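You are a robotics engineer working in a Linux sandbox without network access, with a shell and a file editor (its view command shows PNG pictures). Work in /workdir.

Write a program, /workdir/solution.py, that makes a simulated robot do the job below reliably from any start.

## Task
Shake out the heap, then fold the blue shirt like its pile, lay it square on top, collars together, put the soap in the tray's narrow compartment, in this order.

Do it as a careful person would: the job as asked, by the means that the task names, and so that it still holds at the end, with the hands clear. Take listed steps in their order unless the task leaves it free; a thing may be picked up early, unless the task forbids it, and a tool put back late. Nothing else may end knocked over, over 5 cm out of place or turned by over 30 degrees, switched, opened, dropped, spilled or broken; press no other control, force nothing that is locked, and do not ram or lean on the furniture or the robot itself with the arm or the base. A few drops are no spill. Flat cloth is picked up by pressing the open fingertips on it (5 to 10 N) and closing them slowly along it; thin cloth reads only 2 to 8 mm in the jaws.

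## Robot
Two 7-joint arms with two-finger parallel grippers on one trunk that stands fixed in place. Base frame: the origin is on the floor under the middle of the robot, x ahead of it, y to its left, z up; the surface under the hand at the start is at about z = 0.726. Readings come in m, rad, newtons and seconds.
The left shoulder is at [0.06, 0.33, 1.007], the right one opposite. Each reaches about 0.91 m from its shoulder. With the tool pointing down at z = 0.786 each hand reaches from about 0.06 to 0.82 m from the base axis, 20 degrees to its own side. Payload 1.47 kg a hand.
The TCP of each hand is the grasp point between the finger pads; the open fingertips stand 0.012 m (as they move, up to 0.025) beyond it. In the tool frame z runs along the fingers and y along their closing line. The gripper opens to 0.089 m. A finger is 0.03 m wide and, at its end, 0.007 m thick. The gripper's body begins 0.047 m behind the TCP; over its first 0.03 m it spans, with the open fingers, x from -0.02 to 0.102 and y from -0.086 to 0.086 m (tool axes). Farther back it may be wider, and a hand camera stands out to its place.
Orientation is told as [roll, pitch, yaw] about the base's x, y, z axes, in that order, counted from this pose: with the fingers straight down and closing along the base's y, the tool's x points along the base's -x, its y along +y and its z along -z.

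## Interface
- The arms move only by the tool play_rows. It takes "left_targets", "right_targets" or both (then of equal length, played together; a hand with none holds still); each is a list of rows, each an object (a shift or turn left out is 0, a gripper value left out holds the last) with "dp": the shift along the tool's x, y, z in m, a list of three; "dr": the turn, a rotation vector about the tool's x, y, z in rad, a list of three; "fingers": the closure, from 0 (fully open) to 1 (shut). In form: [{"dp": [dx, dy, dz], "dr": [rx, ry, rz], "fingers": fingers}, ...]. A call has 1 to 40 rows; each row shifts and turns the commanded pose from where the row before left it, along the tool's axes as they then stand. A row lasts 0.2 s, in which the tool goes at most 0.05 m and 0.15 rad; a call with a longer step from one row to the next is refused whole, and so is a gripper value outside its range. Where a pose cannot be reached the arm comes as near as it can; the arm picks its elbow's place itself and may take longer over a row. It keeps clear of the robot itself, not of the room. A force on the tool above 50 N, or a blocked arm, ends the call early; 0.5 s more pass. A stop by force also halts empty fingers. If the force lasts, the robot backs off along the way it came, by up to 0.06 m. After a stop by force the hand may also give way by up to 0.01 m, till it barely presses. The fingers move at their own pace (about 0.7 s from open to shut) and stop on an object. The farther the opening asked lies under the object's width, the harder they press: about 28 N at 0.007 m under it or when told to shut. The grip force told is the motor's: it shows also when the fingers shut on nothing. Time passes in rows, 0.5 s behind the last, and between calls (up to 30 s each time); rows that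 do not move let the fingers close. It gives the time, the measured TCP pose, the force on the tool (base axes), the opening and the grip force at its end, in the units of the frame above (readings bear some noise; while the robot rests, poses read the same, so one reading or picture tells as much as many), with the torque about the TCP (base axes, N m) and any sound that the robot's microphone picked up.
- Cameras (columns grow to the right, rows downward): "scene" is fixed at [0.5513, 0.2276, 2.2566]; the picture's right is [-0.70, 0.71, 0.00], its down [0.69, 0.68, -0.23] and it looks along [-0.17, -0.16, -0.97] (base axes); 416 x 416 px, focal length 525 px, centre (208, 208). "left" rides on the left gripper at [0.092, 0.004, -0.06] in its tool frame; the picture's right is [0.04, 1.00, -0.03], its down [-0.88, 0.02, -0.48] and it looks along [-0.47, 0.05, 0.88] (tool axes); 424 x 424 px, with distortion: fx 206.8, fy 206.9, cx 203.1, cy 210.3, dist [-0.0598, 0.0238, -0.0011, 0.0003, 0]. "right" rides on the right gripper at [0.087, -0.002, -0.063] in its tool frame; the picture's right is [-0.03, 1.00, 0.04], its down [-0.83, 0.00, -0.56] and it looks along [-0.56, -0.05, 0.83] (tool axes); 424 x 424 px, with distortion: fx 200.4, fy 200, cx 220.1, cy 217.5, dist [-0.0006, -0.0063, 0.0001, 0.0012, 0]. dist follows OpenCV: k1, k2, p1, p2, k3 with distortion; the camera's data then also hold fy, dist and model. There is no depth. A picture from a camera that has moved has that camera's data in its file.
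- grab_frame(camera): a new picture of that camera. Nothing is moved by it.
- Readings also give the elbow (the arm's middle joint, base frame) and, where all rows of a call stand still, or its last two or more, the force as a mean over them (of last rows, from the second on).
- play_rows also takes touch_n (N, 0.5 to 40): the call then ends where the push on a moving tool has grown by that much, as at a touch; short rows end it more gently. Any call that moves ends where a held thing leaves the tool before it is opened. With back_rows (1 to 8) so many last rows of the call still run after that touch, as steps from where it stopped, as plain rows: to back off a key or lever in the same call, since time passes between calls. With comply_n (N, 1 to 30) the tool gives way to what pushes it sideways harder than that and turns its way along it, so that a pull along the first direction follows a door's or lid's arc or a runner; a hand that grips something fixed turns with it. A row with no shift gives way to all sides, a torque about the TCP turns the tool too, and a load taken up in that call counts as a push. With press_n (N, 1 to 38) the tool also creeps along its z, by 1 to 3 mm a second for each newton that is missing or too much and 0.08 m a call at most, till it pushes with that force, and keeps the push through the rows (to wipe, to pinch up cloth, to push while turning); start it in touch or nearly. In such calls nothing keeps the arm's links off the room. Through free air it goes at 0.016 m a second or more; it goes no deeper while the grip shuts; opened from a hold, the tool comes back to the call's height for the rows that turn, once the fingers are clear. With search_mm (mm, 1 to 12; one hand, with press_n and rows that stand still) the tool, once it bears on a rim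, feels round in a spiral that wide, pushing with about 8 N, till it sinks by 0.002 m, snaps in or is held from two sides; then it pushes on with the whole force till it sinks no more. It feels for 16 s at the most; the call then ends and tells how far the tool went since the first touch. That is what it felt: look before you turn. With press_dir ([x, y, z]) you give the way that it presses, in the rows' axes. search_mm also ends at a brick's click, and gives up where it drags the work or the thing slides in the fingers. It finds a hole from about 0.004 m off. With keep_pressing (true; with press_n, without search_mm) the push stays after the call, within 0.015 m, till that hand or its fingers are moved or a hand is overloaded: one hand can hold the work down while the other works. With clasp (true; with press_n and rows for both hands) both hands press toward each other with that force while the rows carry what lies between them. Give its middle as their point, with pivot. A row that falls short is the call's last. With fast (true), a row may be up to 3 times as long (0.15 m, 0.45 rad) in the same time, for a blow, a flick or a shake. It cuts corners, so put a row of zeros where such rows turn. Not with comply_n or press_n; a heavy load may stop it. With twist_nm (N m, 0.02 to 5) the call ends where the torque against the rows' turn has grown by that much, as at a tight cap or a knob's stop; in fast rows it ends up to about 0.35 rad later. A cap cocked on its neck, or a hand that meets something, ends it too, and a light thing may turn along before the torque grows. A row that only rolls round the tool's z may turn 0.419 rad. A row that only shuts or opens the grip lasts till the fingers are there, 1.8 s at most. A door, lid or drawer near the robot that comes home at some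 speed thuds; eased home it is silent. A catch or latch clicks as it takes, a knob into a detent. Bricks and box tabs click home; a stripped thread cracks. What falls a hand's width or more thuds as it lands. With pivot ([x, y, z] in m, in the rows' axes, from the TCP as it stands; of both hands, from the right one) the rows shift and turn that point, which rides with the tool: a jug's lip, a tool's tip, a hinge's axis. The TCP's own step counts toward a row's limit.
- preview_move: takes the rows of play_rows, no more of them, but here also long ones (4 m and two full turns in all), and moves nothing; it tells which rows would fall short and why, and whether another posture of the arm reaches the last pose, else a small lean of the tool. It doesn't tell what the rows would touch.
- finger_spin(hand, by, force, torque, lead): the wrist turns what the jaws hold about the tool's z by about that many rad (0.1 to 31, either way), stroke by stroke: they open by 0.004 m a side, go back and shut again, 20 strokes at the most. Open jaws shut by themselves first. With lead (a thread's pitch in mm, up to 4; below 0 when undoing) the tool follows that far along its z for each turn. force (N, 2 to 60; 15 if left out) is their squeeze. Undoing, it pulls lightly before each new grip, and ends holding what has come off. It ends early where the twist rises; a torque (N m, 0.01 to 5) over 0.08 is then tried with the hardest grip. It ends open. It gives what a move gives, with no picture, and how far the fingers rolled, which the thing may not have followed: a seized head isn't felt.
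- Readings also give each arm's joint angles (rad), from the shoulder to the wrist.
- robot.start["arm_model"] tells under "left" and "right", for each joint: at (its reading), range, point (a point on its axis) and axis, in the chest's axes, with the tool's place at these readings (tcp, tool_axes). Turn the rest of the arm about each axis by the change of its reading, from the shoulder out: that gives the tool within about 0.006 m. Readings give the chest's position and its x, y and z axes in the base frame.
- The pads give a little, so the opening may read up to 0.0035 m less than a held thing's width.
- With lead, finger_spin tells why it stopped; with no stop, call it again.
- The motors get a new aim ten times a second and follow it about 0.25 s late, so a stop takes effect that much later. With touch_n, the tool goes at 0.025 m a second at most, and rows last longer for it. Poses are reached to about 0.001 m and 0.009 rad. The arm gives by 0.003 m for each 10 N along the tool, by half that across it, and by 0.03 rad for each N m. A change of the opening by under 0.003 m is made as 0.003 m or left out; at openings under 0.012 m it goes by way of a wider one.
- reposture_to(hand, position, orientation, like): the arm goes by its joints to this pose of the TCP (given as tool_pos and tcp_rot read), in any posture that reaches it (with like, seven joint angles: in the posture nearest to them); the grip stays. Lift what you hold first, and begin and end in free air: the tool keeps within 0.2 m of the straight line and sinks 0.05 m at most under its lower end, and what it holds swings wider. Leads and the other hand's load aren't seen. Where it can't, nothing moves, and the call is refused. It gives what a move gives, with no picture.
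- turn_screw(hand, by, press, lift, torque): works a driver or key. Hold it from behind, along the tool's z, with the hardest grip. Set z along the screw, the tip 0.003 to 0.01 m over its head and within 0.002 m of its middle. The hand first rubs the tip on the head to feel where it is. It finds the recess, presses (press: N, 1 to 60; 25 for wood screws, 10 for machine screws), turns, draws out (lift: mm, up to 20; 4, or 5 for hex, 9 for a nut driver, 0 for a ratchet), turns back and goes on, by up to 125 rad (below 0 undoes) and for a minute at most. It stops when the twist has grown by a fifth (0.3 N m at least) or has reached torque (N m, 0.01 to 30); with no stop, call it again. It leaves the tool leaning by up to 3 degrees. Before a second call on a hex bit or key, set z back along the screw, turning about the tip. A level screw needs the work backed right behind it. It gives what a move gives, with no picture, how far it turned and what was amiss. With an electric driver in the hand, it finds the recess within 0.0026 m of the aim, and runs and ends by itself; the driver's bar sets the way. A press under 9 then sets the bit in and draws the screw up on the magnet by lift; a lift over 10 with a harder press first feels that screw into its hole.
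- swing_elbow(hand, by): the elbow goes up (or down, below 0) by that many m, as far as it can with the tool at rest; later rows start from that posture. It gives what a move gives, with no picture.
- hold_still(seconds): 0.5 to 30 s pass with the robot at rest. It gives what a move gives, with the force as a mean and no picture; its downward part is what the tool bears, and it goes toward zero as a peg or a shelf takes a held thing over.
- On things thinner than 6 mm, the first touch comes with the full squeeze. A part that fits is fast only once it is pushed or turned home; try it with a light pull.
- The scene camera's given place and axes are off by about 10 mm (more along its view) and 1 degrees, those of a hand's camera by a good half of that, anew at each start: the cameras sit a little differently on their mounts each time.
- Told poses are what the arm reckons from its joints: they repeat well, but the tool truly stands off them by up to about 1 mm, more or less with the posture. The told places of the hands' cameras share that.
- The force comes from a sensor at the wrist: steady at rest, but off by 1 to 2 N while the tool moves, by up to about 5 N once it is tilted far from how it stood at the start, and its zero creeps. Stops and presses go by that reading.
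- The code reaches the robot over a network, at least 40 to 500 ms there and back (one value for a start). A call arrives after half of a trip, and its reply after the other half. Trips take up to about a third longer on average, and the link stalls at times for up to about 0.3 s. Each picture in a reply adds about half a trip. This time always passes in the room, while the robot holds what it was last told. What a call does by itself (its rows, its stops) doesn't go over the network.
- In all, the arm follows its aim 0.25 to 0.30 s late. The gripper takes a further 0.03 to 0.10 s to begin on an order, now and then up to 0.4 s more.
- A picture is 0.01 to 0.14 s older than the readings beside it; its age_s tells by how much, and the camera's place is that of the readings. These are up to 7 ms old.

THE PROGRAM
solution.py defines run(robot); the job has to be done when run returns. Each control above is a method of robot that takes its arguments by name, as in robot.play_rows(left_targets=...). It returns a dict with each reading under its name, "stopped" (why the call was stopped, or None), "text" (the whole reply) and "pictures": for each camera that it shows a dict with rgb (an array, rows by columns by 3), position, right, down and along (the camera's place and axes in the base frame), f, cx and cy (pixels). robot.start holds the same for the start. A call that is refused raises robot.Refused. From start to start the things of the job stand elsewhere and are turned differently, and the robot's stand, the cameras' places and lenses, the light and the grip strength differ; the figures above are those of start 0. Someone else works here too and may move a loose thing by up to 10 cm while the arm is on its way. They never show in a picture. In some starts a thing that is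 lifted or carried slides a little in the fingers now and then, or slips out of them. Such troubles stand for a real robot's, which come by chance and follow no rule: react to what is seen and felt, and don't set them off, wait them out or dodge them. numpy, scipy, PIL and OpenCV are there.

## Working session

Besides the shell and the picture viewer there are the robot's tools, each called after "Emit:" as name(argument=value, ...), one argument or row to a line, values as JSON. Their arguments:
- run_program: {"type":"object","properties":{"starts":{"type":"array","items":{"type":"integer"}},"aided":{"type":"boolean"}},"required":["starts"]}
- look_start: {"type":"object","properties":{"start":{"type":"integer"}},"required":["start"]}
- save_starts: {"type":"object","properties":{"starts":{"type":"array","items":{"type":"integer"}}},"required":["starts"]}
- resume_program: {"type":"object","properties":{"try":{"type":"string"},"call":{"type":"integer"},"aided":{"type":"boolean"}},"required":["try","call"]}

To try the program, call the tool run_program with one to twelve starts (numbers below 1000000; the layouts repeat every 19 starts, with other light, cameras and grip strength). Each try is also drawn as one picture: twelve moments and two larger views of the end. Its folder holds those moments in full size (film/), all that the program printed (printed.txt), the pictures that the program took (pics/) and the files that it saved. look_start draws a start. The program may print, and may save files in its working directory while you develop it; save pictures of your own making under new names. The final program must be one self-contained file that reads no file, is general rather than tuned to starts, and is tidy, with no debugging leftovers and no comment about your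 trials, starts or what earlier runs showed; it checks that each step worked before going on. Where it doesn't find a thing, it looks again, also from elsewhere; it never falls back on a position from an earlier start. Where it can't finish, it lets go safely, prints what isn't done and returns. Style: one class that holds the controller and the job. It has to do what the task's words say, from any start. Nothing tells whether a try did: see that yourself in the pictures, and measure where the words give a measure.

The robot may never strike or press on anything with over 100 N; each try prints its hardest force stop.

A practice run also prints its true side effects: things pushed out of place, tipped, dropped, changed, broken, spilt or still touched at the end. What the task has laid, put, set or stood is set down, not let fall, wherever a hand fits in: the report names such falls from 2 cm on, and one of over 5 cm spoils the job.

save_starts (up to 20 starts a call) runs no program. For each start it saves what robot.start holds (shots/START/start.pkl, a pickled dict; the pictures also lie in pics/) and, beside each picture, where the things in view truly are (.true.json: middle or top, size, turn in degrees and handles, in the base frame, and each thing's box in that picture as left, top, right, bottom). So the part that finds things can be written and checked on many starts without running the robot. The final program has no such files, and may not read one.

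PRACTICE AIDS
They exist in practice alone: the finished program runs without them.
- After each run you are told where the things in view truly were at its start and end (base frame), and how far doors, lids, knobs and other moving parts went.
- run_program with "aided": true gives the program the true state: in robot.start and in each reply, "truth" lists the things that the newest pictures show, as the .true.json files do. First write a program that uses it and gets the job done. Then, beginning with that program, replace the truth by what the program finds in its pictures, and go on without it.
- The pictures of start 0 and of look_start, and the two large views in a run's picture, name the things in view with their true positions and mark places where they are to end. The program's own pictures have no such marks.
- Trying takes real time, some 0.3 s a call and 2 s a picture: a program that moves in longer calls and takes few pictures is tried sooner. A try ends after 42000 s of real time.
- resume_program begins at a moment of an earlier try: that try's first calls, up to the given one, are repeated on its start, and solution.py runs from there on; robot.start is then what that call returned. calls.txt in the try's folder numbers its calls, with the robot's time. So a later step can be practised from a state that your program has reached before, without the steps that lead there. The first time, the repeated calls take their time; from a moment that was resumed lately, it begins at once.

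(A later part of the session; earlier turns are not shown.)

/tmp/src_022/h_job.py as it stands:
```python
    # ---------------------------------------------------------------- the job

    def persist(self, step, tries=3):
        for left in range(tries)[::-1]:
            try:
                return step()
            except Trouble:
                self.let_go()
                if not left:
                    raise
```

View /workdir/dbg/t.png

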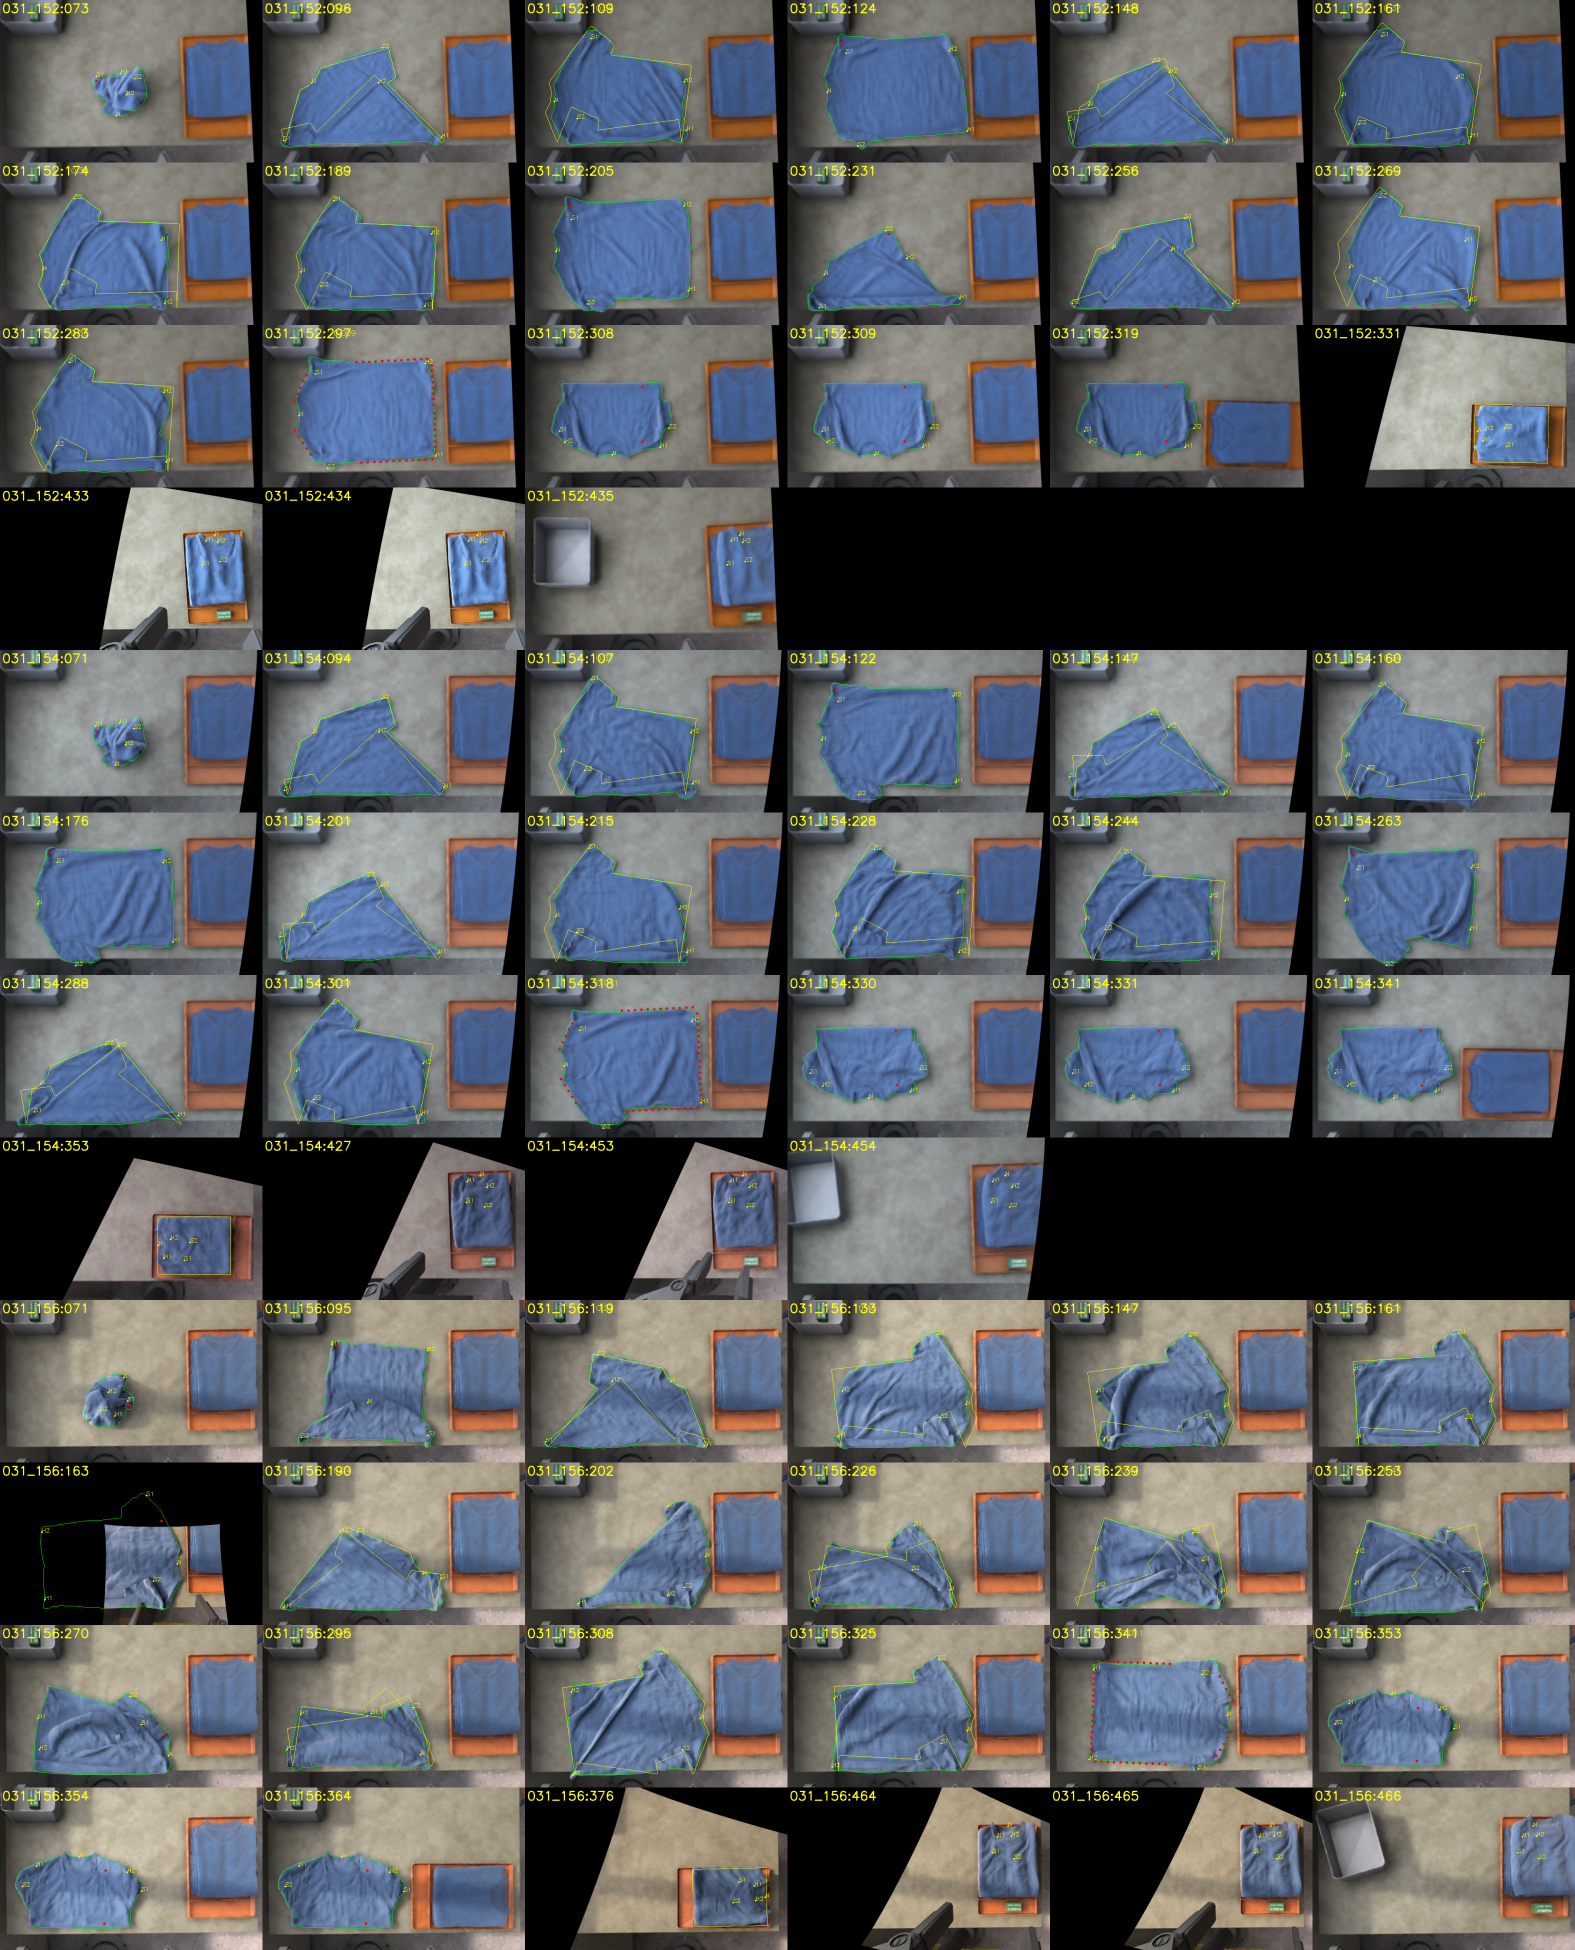

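```bash
cd /workdir; wc -l src/*.py; cat src/h_job.py; cat src/f_rigid.py
```

```text
  163 src/a_head.py
  199 src/b_ctrl.py
   90 src/c_cam.py
  101 src/d_find.py
  168 src/e_cloth.py
  216 src/f_rigid.py
  237 src/g_shirt.py
   38 src/h_job.py
   75 src/z_dev.py
 1287 total
    # ---------------------------------------------------------------- the job

    def persist(self, step, tries=4):
        for left in range(tries)[::-1]:
            try:
                return step()
            except Trouble:
                if not left:
                    raise
                self.let_go()

    def stack_shirt(self, tries=4):
        """Shake out, fold and stack the shirt; begin anew while the result is not neat."""
        for left in range(tries)[::-1]:
            way = self.persist(lambda: self.fold_across(self.spread_shirt()), 12)
            try:
                self.fold_onto_pile(way)
                return self.check_packet()
            except Trouble:
                if not left:
                    raise
                self.let_go()
                self.persist(self.take_back)

    def work(self):
        """Do the job. A step that keeps failing is reported, and the rest is done as far as it can be."""
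        steps = [("finding the things", lambda: self.persist(self.survey)), ("making room for the shirt", self.clear_bench),
                 ("shaking out, folding and stacking the shirt", self.stack_shirt), ("putting the tray back", self.tray_back),
                 ("putting the soap in the tray", self.store_soap), ("putting the basket back", self.basket_back)]
        for name, step in steps:
            try:
                step()
            except Trouble as trouble:
                print(f"Not done: {name} ({trouble}).")
                self.let_go()
                if not self.basket_home:
                    print("Not done: the shirt and the soap.")
                    return
    # ---------------------------------------------------------------- the survey

    def survey(self):
        """Look round with both hands, calibrate the cameras, and find the bench, the tray and the basket."""
        self.forget()
        shots = [(camera, self.robot.start["pictures"][camera]) for camera in CAMERAS]
        for target in ([0.32, -0.3], [0.25, -0.45], [0.25, -0.15], [0.45, -0.35]):
            self.reposture("right", self.pose_above("right", target + 0.02 * self.chance.normal(size=2), 0.66))
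            self.tray = self.find_tray(self.picture("right"), 0.0)
            if self.tray:
                break
        else:
            raise Trouble("the tray is not found")
        self.shift_frame(self.tray.centre - [0.045 + self.tray.size[0] / 2, -0.4] @ flat_axes(self.tray.angle), self.tray.angle)
        self.tray = Box(np.array([0.29, -0.4]), 0.0, self.tray.size)
        views = {"left": [self.rest_pose("left"), self.view_pose("left", [0.27, 0.1, 0.48], [0.3, 0.05], -0.9),
                          self.view_pose("left", [0.28, 0.33, 0.5], [0.36, 0.36], 0.3), self.pose_above("left", np.array([0.36, 0.44]), 0.62)],
                 "right": [self.view_pose("right", [0.28, -0.45, 0.46], [0.3, -0.48], -0.9), self.view_pose("right", [0.24, -0.18, 0.5], [0.33, -0.1], 0.6),
                           self.pose_above("right", np.array([0.4, -0.3]), 0.55), self.rest_pose("right")]}
        for step in range(4):
            for h in HANDS[::-1]:
                self.reposture(h, views[h][step])
            shots += [(h, self.picture(h)) for h in HANDS]
        shots.append(("scene", self.picture("scene")))
        self.calibrate(shots)
        left, right = ([remounted(picture, self.mount[h]) for camera, picture in shots[3:] if camera == h] for h in HANDS)
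        self.locate_tray()
        self.find_bench(left + right, self.tray)
        self.locate_tray()
        self.tray_home = self.tray
        self.basket, self.basket_rim = self.find_basket(left, np.array([0.39, 0.45]), np.arange(0.07, 0.105, 0.008))
        if not self.basket:
            raise Trouble("the basket is not found")
        self.basket_home = self.basket
        self.rest()

    def locate_tray(self):
        """Look for the tray and its pile where the tray should be, then round about."""
        for offset in ([0, 0], [0.06, 0.08], [0.06, -0.08], [-0.06, 0]):
            picture = self.look_at("right", self.tray.centre + offset, 0.66)
            tray = self.find_tray(picture, self.tray.angle)
            pile = tray and self.find_pile(picture, tray)
            if pile:
                self.tray, self.pile = tray, pile
                return
        raise Trouble("the tray with the pile is not found")

    # ---------------------------------------------------------------- basket, tray and soap

    def move_basket(self, corner, angle):
        """Slide the basket by its right wall till its near right corner is at this place."""
        def grip(corner, angle, lift=0.0, **more):
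            at = [*(corner + 0.075 * unit(angle)), self.basket_rim - 0.028 + lift]
            return {"left": dict(at=at, yaw=angle, lean=0.6 * unit(angle), **more)}

        start = corners(self.basket)[2], self.basket.angle
        self.travel(grip(*start, 0.1))
        self.go(grip(*start, 0.035, gap=0.05), speed=0.2)
        self.go(grip(*start), touch_n=8)
        self.move({"left": dict(gap=0)})
        if not self.holds("left"):
            raise Trouble("the basket's wall is not in the jaws")
        self.move(grip(corner, angle, 0.002), speed=0.15)
        pose = self.pose("left")
        self.basket = Box(pose[:2] + (self.basket.size / 2 - [0.075, 0]) @ flat_axes(pose[3]), pose[3], self.basket.size)
        self.move({"left": dict(gap=0.04)})
        self.go({"left": self.shifted("left", [-0.03, 0, 0.1])}, {"left": dict(gap=JAWS)})

    def put_basket(self, corner, angle):
        for _ in range(4):
            pictures = [self.look_at("left", self.basket.centre - [0, side], 0.55) for side in (0.14, 0.03)]
            self.basket = self.find_basket(pictures, self.basket.centre, [self.basket_rim])[0] or self.basket
            if norm(corners(self.basket)[2] - corner) < 0.02 and abs(self.basket.angle - angle) < 0.1:
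                return
            try:
                self.move_basket(corner, angle)
            except Trouble:
                self.let_go()
        raise Trouble("the basket does not go to its place")

    def basket_aside(self, far):
        """Put the basket along the bench's left edge: out of the shirt's way, or where the hand can reach into it."""
        v = HALF_BENCH - 0.02 - self.basket_home.size[1]
        self.put_basket(np.array([min(self.farthest("left", v, 0.055, 0.005) - 0.075, 0.55) if far else 0.28, v]), 0.0)

    def turn_tray(self, centre, angle):
        """Straddle the rim at the narrow compartment with the open jaws, and turn the tray as with a wrench. The hold, the
        hand's lean and the tray's path are chosen to keep the wrist away from the shoulder and the camera off the pile."""
        tray, way, share = self.tray, np.sign(angle - self.tray.angle), np.linspace(0, 1, 21)
        angles, leans = tray.angle + share * (angle - tray.angle), np.linspace(-0.12, 0.12, 13)[:, None]

        def plan(flip, aside, bulge):
            middles = tray.centre + np.outer(share, centre - tray.centre) + np.outer(np.sin(np.pi * share), [bulge * np.ptp(angles), 0])
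            rims, yaws = middles + turned(np.array([0.003 - tray.size[0] / 2, aside]), angles), angles - 0.33 * way + flip
            room = norm(self.from_shoulder("right", rims - WRIST_TO_TIP[1] * leans[..., None] * unit(yaws)))
            cramp = 200 * (0.33 - room).clip(0) ** 2 + 5 * (leans - (0 if flip else 0.1)) ** 2
            twist = np.abs(yaws - 0.3 * way * (share == 0) - self.outward("right", rims)).max()
            return cramp.min(0).max() + 4 * max(twist - 2.4, 0) ** 2 + abs(aside) + bulge, middles, rims, yaws, leans[cramp.argmin(0), 0]

        _, middles, rims, yaws, leans = min(starmap(plan, product((0, np.pi, -np.pi), (0, 0.035, -0.035, 0.07, -0.07), (0.04, 0.07, 0.1))), key=lambda p: p[0])

        def straddle(step, height, slack=0.0):
            yaw = yaws[step] - way * slack
            return {"right": dict(at=[*rims[step], height], yaw=yaw, lean=leans[step] * unit(yaw), gap=JAWS)}

        self.travel(straddle(0, 0.15, 0.3))
        self.go(straddle(0, 0.02, 0.3), speed=0.2)
        self.move(straddle(0, -0.012, 0.3), touch_n=4, speed=0.015)
        height = self.place("right")[2] + 0.002
        if height > 0.006:
            raise Trouble("a finger stands on the tray's rim")
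        self.move(*[straddle(step, height) for step in range(len(share))], speed=0.15)
        done = norm(rims - self.place("right")[:2]).argmin()
        self.tray = Box(middles[done], angles[done], tray.size)
        self.move({"right": dict(yaw=self.pose("right")[3] - way * 0.25)}, speed=0.15)
        self.go({"right": self.shifted("right", [0, 0, 0.15])})

    def put_tray(self, centre, angle):
        for _ in range(4):
            self.locate_tray()
            if abs(self.tray.angle - angle) < 0.12 and norm(self.tray.centre - centre) < 0.03:
                return
            try:
                if abs(self.tray.angle - angle) < 0.3:
                    self.turn_tray((centre + self.tray.centre) / 2, angle - np.copysign(0.5, angle))
                self.turn_tray(centre, angle)
            except Trouble:
                self.let_go()
        raise Trouble("the tray does not go to its place")

    def locate_soap(self, hand):
        """Find the soap from close above; if it is not where it was, search the bench from higher up."""
        for target, height in [(self.soap_place, 0.3), (self.soap_place, 0.55), ([0.2, 0.35 * SIDE[hand]], 0.6), ([0.25, 0.05], 0.6)]:
            soap = self.find_soap(self.look_at(hand, np.array(target), height))
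            if soap and (height > 0.3 or norm(soap.centre - target) > 0.05):
                soap = self.find_soap(self.look_at(hand, soap.centre, 0.3))
            if soap:
                self.soap_place = soap.centre
                return soap
        raise Trouble("the soap is not found")

    def carry_soap(self, hand, route, height, yaw=0.0, tilt=0.0):
        """Take the soap across its width, leaning away from a wall of the basket beside it. Carry it along a route at this
        height, set it down at the end, and see that it lies there. On the route the fingers lean to their left by tilt."""
        def over(place, height, yaw=yaw, tilt=tilt, **more):
            goal = self.level_grip(hand, [*place, height], yaw, **more)
            return {hand: {**goal, "lean": goal["lean"] + tilt * unit(yaw + np.pi / 2)}}

        def check_grip():
            if not self.holds_soap(hand):
                raise Trouble("the soap is not in the jaws")

        soap, target = self.locate_soap(hand), np.array(route[-1])
        angle, wall = wrap(soap.angle, -0.7, np.pi), min(resampled(corners(self.basket), 0.01) - soap.centre, key=norm)
        slant = 0.3 * np.sin(heading(wall) - angle) if norm(wall) < 0.065 else tilt
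        grip = lambda height: over(soap.centre, height + 0.03 * abs(slant), angle, slant, gap=0.072)
        lift = lambda by: {hand: self.shifted(hand, [0, 0, by]), "speed": 0.12}
        self.travel(grip(0.15))
        self.go(grip(0.035), touch_n=8)
        if not self.move(grip(0.005), touch_n=4):
            self.move(lift(0.005))
        self.move({hand: dict(gap=0)})
        check_grip()
        taken = self.place(hand)[2]
        self.go(lift(height - taken), *[over(place, height) for place in route], over(target, 0.032), speed=0.2)
        check_grip()
        self.move(over(target, -0.002), touch_n=3)
        if self.place(hand)[2] > taken + 0.012 + 0.03 * abs(slant - tilt):
            self.move(lift(0.1))
            raise Trouble("the soap does not come down")
        self.soap_place = target
        self.move({hand: dict(gap=self.state[hand + "_gripper_width"] + 0.012)})
        self.move(lift(0.14), {hand: dict(gap=JAWS)})
        if (np.abs(flat_axes(yaw) @ (self.locate_soap(hand).centre - target)) > [0.035, 0.013]).any():
            raise Trouble("the soap does not lie where it was set")

    def feel_bench(self, place):
        """Take the bench's height from a touch on a bare place."""
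        touch = lambda height: {"left": self.level_grip("left", [*place, height], 0.0, gap=0.012)}
        self.travel(touch(0.12))
        self.go(touch(0.012), speed=0.2)
        if not self.move(touch(-0.012), touch_n=4, speed=0.01):
            self.origin[2] += np.clip(self.place("left")[2] - touch(0)["left"]["at"][2], -0.008, 0.008)
        self.move(touch(0.15), {"left": dict(gap=JAWS)})

    def clear_bench(self):
        """Make room for the shirt: the soap waits in the basket, and the basket at the back."""
        self.soap_place = np.array([0.12, 0.42])
        self.basket_aside(far=False)
        self.persist(lambda: self.carry_soap("left", [self.basket.centre - [0.04, 0]], self.basket_rim + 0.028), 10)
        self.basket_aside(far=True)
        self.feel_bench([0.2, 0.42])
        self.rest()

    def tray_back(self):
        self.put_tray(self.tray_home.centre, self.tray_home.angle)

    def basket_back(self):
        self.put_basket(corners(self.basket_home)[2], self.basket_home.angle)
        self.rest()

    def soap_to_tray(self):
        """Bring the soap along the narrow compartment with the right hand, leaning away from the pile."""
        self.travel({"left": as_goal(self.pose_above("left", self.basket.centre, 0.55))})
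        self.locate_tray()
        route = self.tray.centre + np.array([[0.044 - self.tray.size[0] / 2, side] for side in (0.24, -0.03)]) @ flat_axes(self.tray.angle)
        self.carry_soap("right", route, 0.048, self.tray.angle - np.pi / 2, 0.15)

    def store_soap(self):
        """Pass the soap from the basket to the right hand by way of the bench, and put it in the tray."""
        self.basket_aside(far=False)
        self.soap_place = self.basket.centre - [0.04, 0]
        self.persist(lambda: self.carry_soap("left", [self.to_bench([0.48, 0, 0])[:2]], self.basket_rim + 0.028), 10)
        self.persist(self.soap_to_tray, 10)
        self.rest("right")
```

```bash
cd /workdir; cat src/a_head.py src/b_ctrl.py; cat ed; cat src/mk.sh; cat /tmp/e.py
```

```text
"""Shake out a heaped shirt, fold it like its pile, stack it there, and put the soap in the tray."""
from collections import namedtuple
from contextlib import suppress
from itertools import product, starmap

import cv2
import numpy as np
from scipy import ndimage, optimize
from scipy.spatial.transform import Rotation

HANDS = ("left", "right")
CAMERAS = HANDS + ("scene",)
OTHER = {"left": "right", "right": "left"}
SIDE = {"left": 1, "right": -1}
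TOLD_ZERO = np.diag([-1.0, 1.0, -1.0])      # tool axes at a told orientation of zero
CAMERA_AHEAD = np.diag([1.0, -1.0, -1.0])   # tool axes with the fingers down and the camera towards +x
UPPER_ARM, FOREARM = 0.2977, 0.351
WRIST_TO_TIP = (0.076, 0.272)               # along the tool's x and z
TIP_TO_CAMERA = (0.09, 0.0, -0.085)
FINGERTIP = 0.025                           # shut fingertips beyond the TCP
JAWS = 0.089
REACH = 0.909
HALF_BENCH = 0.6
WALL_SIDE = 0.52                            # the left hand keeps to the right of this v
TRAY_RIM, SOAP_TOP, PILE_TOP = 0.017, 0.026, 0.043

# The cut of the shirt: length from the hem, and half width, from the hem's corner to the collar.
HALF_CUT = np.array([[0, 0.241], [0.392, 0.241], [0.380, 0.292], [0.503, 0.368], [0.668, 0.073], [0.65, 0.025]])
CUT = np.vstack([HALF_CUT, HALF_CUT[::-1] * [1, -1]])
SHOULDER = np.array([0.58, 0.23])
HALF_BODY = np.vstack([np.linspace([0, 0.02], [0, 0.21], 8), np.linspace([0.02, 0.241], [0.36, 0.241], 12), np.linspace([0.602, 0.19], HALF_CUT[4], 5)])
BODY = np.vstack([HALF_BODY, HALF_BODY[::-1] * [1, -1]])      # the rim that shows wherever the sleeves lie
HALF_COLLAR = np.array([[-0.022, 0.008], [-0.02, 0.025], [-0.012, 0.052], [0, 0.076], [-0.019, 0.094], [-0.028, 0.112], [-0.038, 0.132]])
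COLLAR = np.vstack([HALF_COLLAR, HALF_COLLAR * [1, -1]])      # the rim round the collar, from the middle between its tips
SHIRT_LENGTH = 0.675

Box = namedtuple("Box", "centre angle size")


class Trouble(Exception):
    """A step did not work."""


def unit(angle):
    return np.stack([np.cos(angle), np.sin(angle)], -1)


def heading(vector):
    vector = np.asarray(vector)
    return np.arctan2(vector[..., 1], vector[..., 0])


def wrap(angle, near=0.0, period=2 * np.pi):
    return (angle - near + period / 2) % period - period / 2 + near


def norm(vector):
    return np.linalg.norm(vector, axis=-1)


def tool_axes(yaw, lean):
    """Tool turned by yaw about the vertical, then tipped so that its fingers lean along the 2-vector lean."""
    yaw, lean = np.asarray(yaw, float), np.asarray(lean, float)
    zero = np.zeros_like(yaw)
    tip = Rotation.from_rotvec(np.stack([lean[..., 1], -lean[..., 0], zero], -1))
    return tip * Rotation.from_rotvec(np.stack([zero, zero, yaw], -1)) * Rotation.from_matrix(CAMERA_AHEAD)


def as_goal(pose):
    return dict(at=pose[:3], yaw=pose[3], lean=pose[4:])


def project(picture, points):
    """Pixel (column, row) of base-frame points; far outside the picture for those the lens cannot see."""
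    rays = np.asarray(points, float) - picture["position"]
    depth = np.maximum(rays @ picture["along"], 1e-3)
    x, y = rays @ picture["right"] / depth, rays @ picture["down"] / depth
    k1, k2, p1, p2, k3 = picture.get("dist", np.zeros(5))
    r2 = np.minimum(x * x + y * y, 3.0)
    gain = 1 + r2 * (k1 + r2 * (k2 + r2 * k3))
    x, y = x * gain + 2 * p1 * x * y + p2 * (r2 + 2 * x * x), y * gain + p1 * (r2 + 2 * y * y) + 2 * p2 * x * y
    pixels = np.stack([picture["cx"] + picture["f"] * x, picture["cy"] + picture.get("fy", picture["f"]) * y], -1)
    return np.where(r2[..., None] < 3.0, pixels - 0.5, -1e3)


def camera_axes(picture):
    return np.stack([picture["right"], picture["down"], picture["along"]], 1)


def remounted(picture, error):
    """The picture with its camera turned and shifted along its own axes by the six values of error."""
    axes = camera_axes(picture)
    right, down, along = (axes @ Rotation.from_rotvec(error[:3]).as_matrix()).T
    return {**picture, "position": picture["position"] + axes @ error[3:], "right": right, "down": down, "along": along}


def blur(image, sigma):
    return cv2.GaussianBlur(image.astype(np.float32), (0, 0), sigma)


def grown(mask, cells):
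    """The mask widened by so many cells, or narrowed if that is below zero."""
    if cells < 0:
        return ~grown(~mask, -cells)
    return cv2.distanceTransform((~mask).astype(np.uint8), cv2.DIST_L2, 5) <= cells


def colour_ratio(image, over, under):
    """Log ratio of two colour channels: it hardly changes with the brightness."""
    image = blur(image, 0.8) + 4
    return np.log(image[..., over] / image[..., under])


def largest_blob(mask, clean=3):
    mask = cv2.morphologyEx(mask.astype(np.uint8), cv2.MORPH_OPEN, np.ones((clean, clean), np.uint8))
    outlines, _ = cv2.findContours(mask, cv2.RETR_EXTERNAL, cv2.CHAIN_APPROX_NONE)
    blob = np.zeros_like(mask)
    if outlines:
        cv2.drawContours(blob, [max(outlines, key=cv2.contourArea)], 0, 1, -1)
    return blob > 0


def flat_axes(angle):
    """Rows: the direction of this heading, and the one to its left."""
    return unit(angle + np.array([0, np.pi / 2]))


def corners(box):
    return box.centre + np.array([[1, 1], [1, -1], [-1, -1], [-1, 1]]) * box.size / 2 @ flat_axes(box.angle)


def box_around(points, near):
    """The box around points that hugs most of their hull, its length taken along the side nearest to the heading near."""
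    angles = near + np.arange(-np.pi / 4, np.pi / 4, 0.003)
    hull = turned(resampled(cv2.convexHull(points.astype(np.float32))[:, 0], 0.002)[:, None], -angles)
    angle = angles[np.minimum(hull - hull.min(0), hull.max(0) - hull).min(-1).clip(0, 0.008).sum(0).argmin()]
    local = turned(points, -angle)
    return Box((local.min(0) + local.max(0)) / 2 @ flat_axes(angle), angle, np.ptp(local, axis=0))


def resampled(outline, spacing):
    """Evenly spaced points round a closed outline."""
    outline = np.vstack([outline, outline[:1]])
    run = np.r_[0, np.cumsum(norm(np.diff(outline, axis=0)))]
    return np.stack([np.interp(np.arange(0, run[-1], spacing), run, column) for column in outline.T], -1)


def depth_map(mask, cell):
    """How far each cell lies inside the mask; below zero outside it."""
    inner, outer = (cv2.distanceTransform(part.astype(np.uint8), cv2.DIST_L2, 5) for part in (mask, ~mask))
    return (inner - outer) * cell


def lattice(*ranges):
    """All combinations of values from these ranges, one to a row."""
    return np.stack(np.meshgrid(*ranges), -1).reshape(-1, len(ranges))


def turned(points, angle):
    c, s = np.cos(angle), np.sin(angle)
    return np.stack([c * points[..., 0] - s * points[..., 1], s * points[..., 0] + c * points[..., 1]], -1)


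class ShirtJob:
    """Controller and job. Places are given in the bench frame: u inwards from the bench's near edge,
    v to the left of its middle, h above its top."""

    CELL = 0.002
    MAP_U = np.arange(0.80, -0.12, -CELL)
    MAP_V = np.arange(0.70, -0.76, -CELL)

    def __init__(self, robot):
        self.robot = robot
        self.state = robot.start
        self.shoulder = {h: np.array([0.06, 0.33 * SIDE[h], 1.007]) for h in HANDS}
        self.chance = np.random.default_rng(0)
        self.cells = np.stack(np.meshgrid(self.MAP_U, self.MAP_V, indexing="ij"), -1)
        self.shakes_left, self.turnovers = 32, 0
        self.forget()

    def forget(self):
        """Know nothing of the room but that there is a bench ahead."""
        self.origin, self.turn = np.array([0.25, -0.15, 0.726]), 0.0
        self.mount = {camera: np.zeros(6) for camera in CAMERAS}
        self.tray = self.tray_home = self.pile = self.basket = self.basket_home = self.basket_rim = self.soap_place = None

    # ---------------------------------------------------------------- frames and motion

    def call(self, control, **arguments):
        try:
            reply = getattr(self.robot, control)(**arguments)
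        except self.robot.Refused as refusal:
            raise Trouble(str(refusal)) from refusal
        if "left_tool_pos" in reply:
            self.state = reply
        return reply

    def bench_axes(self):
        c, s = np.cos(self.turn), np.sin(self.turn)
        return np.array([[c, -s, 0], [s, c, 0], [0, 0, 1]])

    def to_base(self, points):
        return np.asarray(points, float) @ self.bench_axes().T + self.origin

    def to_bench(self, points):
        return (np.asarray(points, float) - self.origin) @ self.bench_axes()

    def axes(self, hand):
        """Tool axes of a hand in the base frame, as columns."""
        return Rotation.from_euler("xyz", self.state[hand + "_tcp_rot"]).as_matrix() @ TOLD_ZERO

    def place(self, hand):
        """Place of a hand's fingertips."""
        return self.to_bench(self.state[hand + "_tool_pos"] + FINGERTIP * self.axes(hand)[:, 2])

    def force(self, hand):
        return np.array(self.state[hand + "_wrist_force"]) @ self.bench_axes()

    def holds(self, hand):
        return 0.0008 < self.state[hand + "_gripper_width"] < 0.025

    def holds_soap(self, hand):
        return 0.019 < self.state[hand + "_gripper_width"] < 0.06 and self.state[hand + "_finger_force"] > 5

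    def from_shoulder(self, hand, points):
        return np.asarray(points, float) - self.to_bench(self.shoulder[hand])[:np.shape(points)[-1]]

    def outward(self, hand, points):
        """Heading from a hand's shoulder to these places."""
        return heading(self.from_shoulder(hand, points))

    def pose(self, hand):
        """(u, v, h, yaw, lean along u, lean along v) of a hand."""
        axes = self.bench_axes().T @ self.axes(hand)
        flat = norm(axes[:2, 2])
        lean = axes[:2, 2] / max(flat, 1e-9) * np.arctan2(flat, -axes[2, 2])
        camera = CAMERA_AHEAD @ tool_axes(0.0, lean).inv().apply(axes[:, 0])
        place = self.place(hand)
        return np.r_[place, wrap(heading(camera), self.outward(hand, place)), lean]

    def reachable(self, hand, poses):
        """The poses, drawn in to the arm's reach and leaning outwards or inwards as far as that takes."""
        poses = np.array(poses, float)
        arm = self.from_shoulder(hand, poses[:, :3])
        excess = np.maximum(1 - np.sqrt(REACH ** 2 - arm[:, 2] ** 2) / norm(arm[:, :2]), 0)
        poses[:, :2] -= arm[:, :2] * excess[:, None]
        arm = self.from_shoulder(hand, poses[:, :3])
        length, tool = norm(arm), np.hypot(*WRIST_TO_TIP)
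        wrist = np.interp(length, [0.765, 0.919], [0.605, 0.642])
        slack = np.arccos(np.clip((length ** 2 + tool ** 2 - wrist ** 2) / (2 * length * tool), -1, 1))
        least = np.arccos(-arm[:, 2] / norm(arm)) - np.arctan2(*WRIST_TO_TIP) - slack
        room = (norm(arm[:, :2]) - np.interp(arm[:, 2], [0.0, 0.3], [0.19, 0.12])) / tool
        most = np.arcsin(np.minimum(room, 0.9)) + 5 * np.maximum(room - 0.9, 0) - np.arctan2(*WRIST_TO_TIP)
        out = unit(heading(arm))
        lean = (poses[:, 4:] * out).sum(1)
        poses[:, 4:] += out * (np.maximum(np.minimum(lean, most), least) - lean)[:, None]
        return poses

    def move(self, *legs, speed=0.5, **options):
        """Play legs one after the other. A leg maps hands to their goals (at, yaw, lean, gap; each optional)
        and may give its own speed or least number of rows. A goal with a place and no lean is upright.
        Tells whether the hands got there."""
        hands = [h for h in HANDS if any(h in leg for leg in legs)]
        track = {h: [self.pose(h)] for h in hands}
        gaps = {h: [] for h in hands}
        share = np.linspace(0, 1, 25)
        for leg in legs:
            step = 0.198 * min(leg.get("speed", speed), 0.24 if options else 0.74)
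            swing = 0.14 if step < 0.05 else 0.36
            lines, cost = {}, np.full(len(share) - 1, 1e-9)
            for h in hands:
                goal, first = leg.get(h, {}), track[h][-1]
                at = goal.get("at", first[:3])
                last = np.r_[at, goal.get("yaw", first[3]), goal.get("lean", (0, 0) if "at" in goal else first[4:])]
                fit = (lambda poses: self.reachable(h, poses)) if "at" in goal else np.array
                lines[h] = fit(first + share[:, None] * (fit([last])[0] - first))
                lines[h] += (1 - share[:, None]) * (first - lines[h][0])
                axes = tool_axes(lines[h][:, 3], lines[h][:, 4:])
                cost = np.max([cost, (axes[:-1].inv() * axes[1:]).magnitude() / swing,
                               norm(np.diff(lines[h][:, :3] - axes.apply([0, 0, FINGERTIP]), axis=0)) / step], 0)
            cost = np.r_[0, np.cumsum(cost)]
            marks = np.linspace(0, cost[-1], max(leg.get("rows", 1), int(np.ceil(cost[-1]))) + 1)[1:]
            for h in hands:
                track[h] += list(np.stack([np.interp(marks, cost, column) for column in lines[h].T], -1))
                gaps[h] += [leg.get(h, {}).get("gap")] * len(marks)
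        rows = {}
        for h in hands:
            poses = np.array(track[h])
            axes = tool_axes(poses[:, 3], poses[:, 4:])
            shifts = axes[:-1].inv().apply(np.diff(poses[:, :3] - axes.apply([0, 0, FINGERTIP]), axis=0))
            turns = (axes[:-1].inv() * axes[1:]).as_rotvec()
            if norm(shifts).max() > 0.0499 or norm(turns).max() > 0.1499:
                options["fast"] = True
            rows[h] = [{"dp": dp.tolist(), "dr": dr.tolist(), **({} if gap is None else {"fingers": 1 - float(gap) / JAWS})}
                       for dp, dr, gap in zip(shifts, turns, gaps[h])]
        for start in range(0, len(rows[hands[0]]), 40):
            reply = self.call("play_rows", **{h + "_targets": rows[h][start:start + 40] for h in hands}, **options)
            if reply["stopped"] or any(norm(self.place(h) - track[h][:start + 41][-1][:3]) > 0.035 for h in hands):
                return False
        return True

    def go(self, *legs, **options):
        if not self.move(*legs, **options):
            raise Trouble(self.state["stopped"] or "a hand fell short of its goal")

    def shifted(self, hand, by, **more):
        """A goal that keeps the hand's lean."""
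        return dict(at=self.place(hand) + by, lean=self.pose(hand)[4:], **more)

    def arm_line(self, hand, pose):
        """Shoulder, elbow, wrist and fingertips at a pose, with the elbow straight above the line to the wrist."""
        shoulder = self.to_bench(self.shoulder[hand])
        wrist = pose[:3] - tool_axes(pose[3], pose[4:]).apply([WRIST_TO_TIP[0], 0, WRIST_TO_TIP[1]])
        arm = wrist - shoulder
        slope = np.arcsin(arm[2] / norm(arm)) + np.arccos(np.clip((arm @ arm + UPPER_ARM ** 2 - FOREARM ** 2) / (2 * UPPER_ARM * norm(arm)), -1, 1))
        return np.array([shoulder, shoulder + UPPER_ARM * np.r_[np.cos(slope) * unit(heading(arm)), np.sin(slope)], wrist, pose[:3]])

    def reposture(self, hand, pose):
        """Go to a pose by the joints, ending with the elbow straight above the line to the wrist."""
        shoulder, elbow, wrist, _ = self.arm_line(hand, pose)
        out = heading(wrist - shoulder)
        lift = np.arctan2((elbow - shoulder)[:2] @ unit(out), (elbow - shoulder)[2]) - 0.177
        bend = np.arccos(np.clip((elbow - shoulder) @ (wrist - elbow) / UPPER_ARM / norm(wrist - elbow), -1, 1)) + 0.4
        like = [-SIDE[hand] * (out + self.turn), lift, 0, bend, 0, np.pi - pose[4:] @ unit(out) - lift - bend, SIDE[hand] * wrap(pose[3] - out)]
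        axes = self.bench_axes() @ tool_axes(pose[3], pose[4:]).as_matrix()
        self.call("reposture_to", hand=hand, position=(self.to_base(pose[:3]) - FINGERTIP * axes[:, 2]).tolist(), like=[float(q) for q in like],
                  orientation=Rotation.from_matrix(axes @ TOLD_ZERO).as_euler("xyz").tolist())

    def travel(self, goals):
        """Take empty hands through free air to their goals by the joints, which keeps the elbows up."""
        for hands in (list(goals), list(goals)[::-1]):
            try:
                for h in hands:
                    pose = self.reachable(h, [[*goals[h]["at"], goals[h]["yaw"], *goals[h].get("lean", (0, 0))]])[0]
                    if norm(pose - self.pose(h)) > 0.03:
                        self.reposture(h, pose)
                return
            except Trouble:
                pass
        self.go(goals)

    def straighten(self, hand):
        """Bring back an elbow that has wandered sideways; the hand has to be in free air."""
        joints = self.state[hand + "_joint angles"]
        if max(abs(joints[2]), abs(joints[4])) > (0.3 if self.to_bench(self.shoulder[hand])[1] > WALL_SIDE - 0.11 else 0.7):
            self.reposture(hand, self.pose(hand))

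    def farthest(self, hand, v, height, spare=0.015):
        """The greatest u that a hand reaches at this v and height."""
        shoulder = self.to_bench(self.shoulder[hand])
        return shoulder[0] + np.sqrt(max((REACH - spare) ** 2 - (v - shoulder[1]) ** 2 - (height - shoulder[2]) ** 2, 0))

    def level_grip(self, hand, at, yaw, **more):
        """A goal near this yaw with both fingertips equally high, leaning only as far as the reach demands."""
        out = self.outward(hand, at)
        lean = self.reachable(hand, [[*at, 0, 0, 0]])[0, 4:] @ unit(out)
        if abs(lean) > 0.03:
            play = np.interp(abs(lean), [0.3, 0.8], [0.7, 0.2])
            yaw = np.clip(wrap(yaw, out, np.pi), out - play, out + play)
            lean /= np.cos(yaw - out)
        return dict(at=np.add(at, [0, 0, 0.015 * abs(np.sin(lean))]), yaw=yaw, lean=lean * unit(yaw), **more)

#!/bin/bash
cd /workdir; (echo "from dbg.ed import *"; cat) | tee /tmp/last_ed.py | python3 - && src/mk.sh /tmp/e.py
#!/bin/bash
cd /workdir/src; cat [a-x]_*.py z_dev.py "$@" > ../solution.py; python3 -m py_compile ../solution.py
def experiment(c):
    c.limit = 24; c.redo = 2; c.work(); c.look_at('right', c.tray.centre, .5); c.show(height=.058)
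    def tell(w): S = c.truth['blue shirt']; c.log('PAT', w, c.n, S['top_z'], S['centre'][2], [q[2] for q in S['corners']])
    tell('before')
    if int(c.state['t']) % 2:
        for a, b in ((-.145, .105), (-.145, -.105), (-.05, -.105), (-.05, .105), (.06, .105), (.06, -.105)):
            p = c.pile.centre + np.array([a, b]) @ flat_axes(c.pile.angle)
            g = lambda h: {'right': c.level_grip('right', [*p, h], c.pile.angle - np.pi/2, gap=0.04)}
            c.go(g(.14)); c.go(g(.085), speed=.2); c.move(g(.045), touch_n=6); c.go(g(.14), speed=.2)
    c.look_at('right', c.tray.centre, .5); c.show(height=.058); tell('after'); c.picture('left'); c.show()
```

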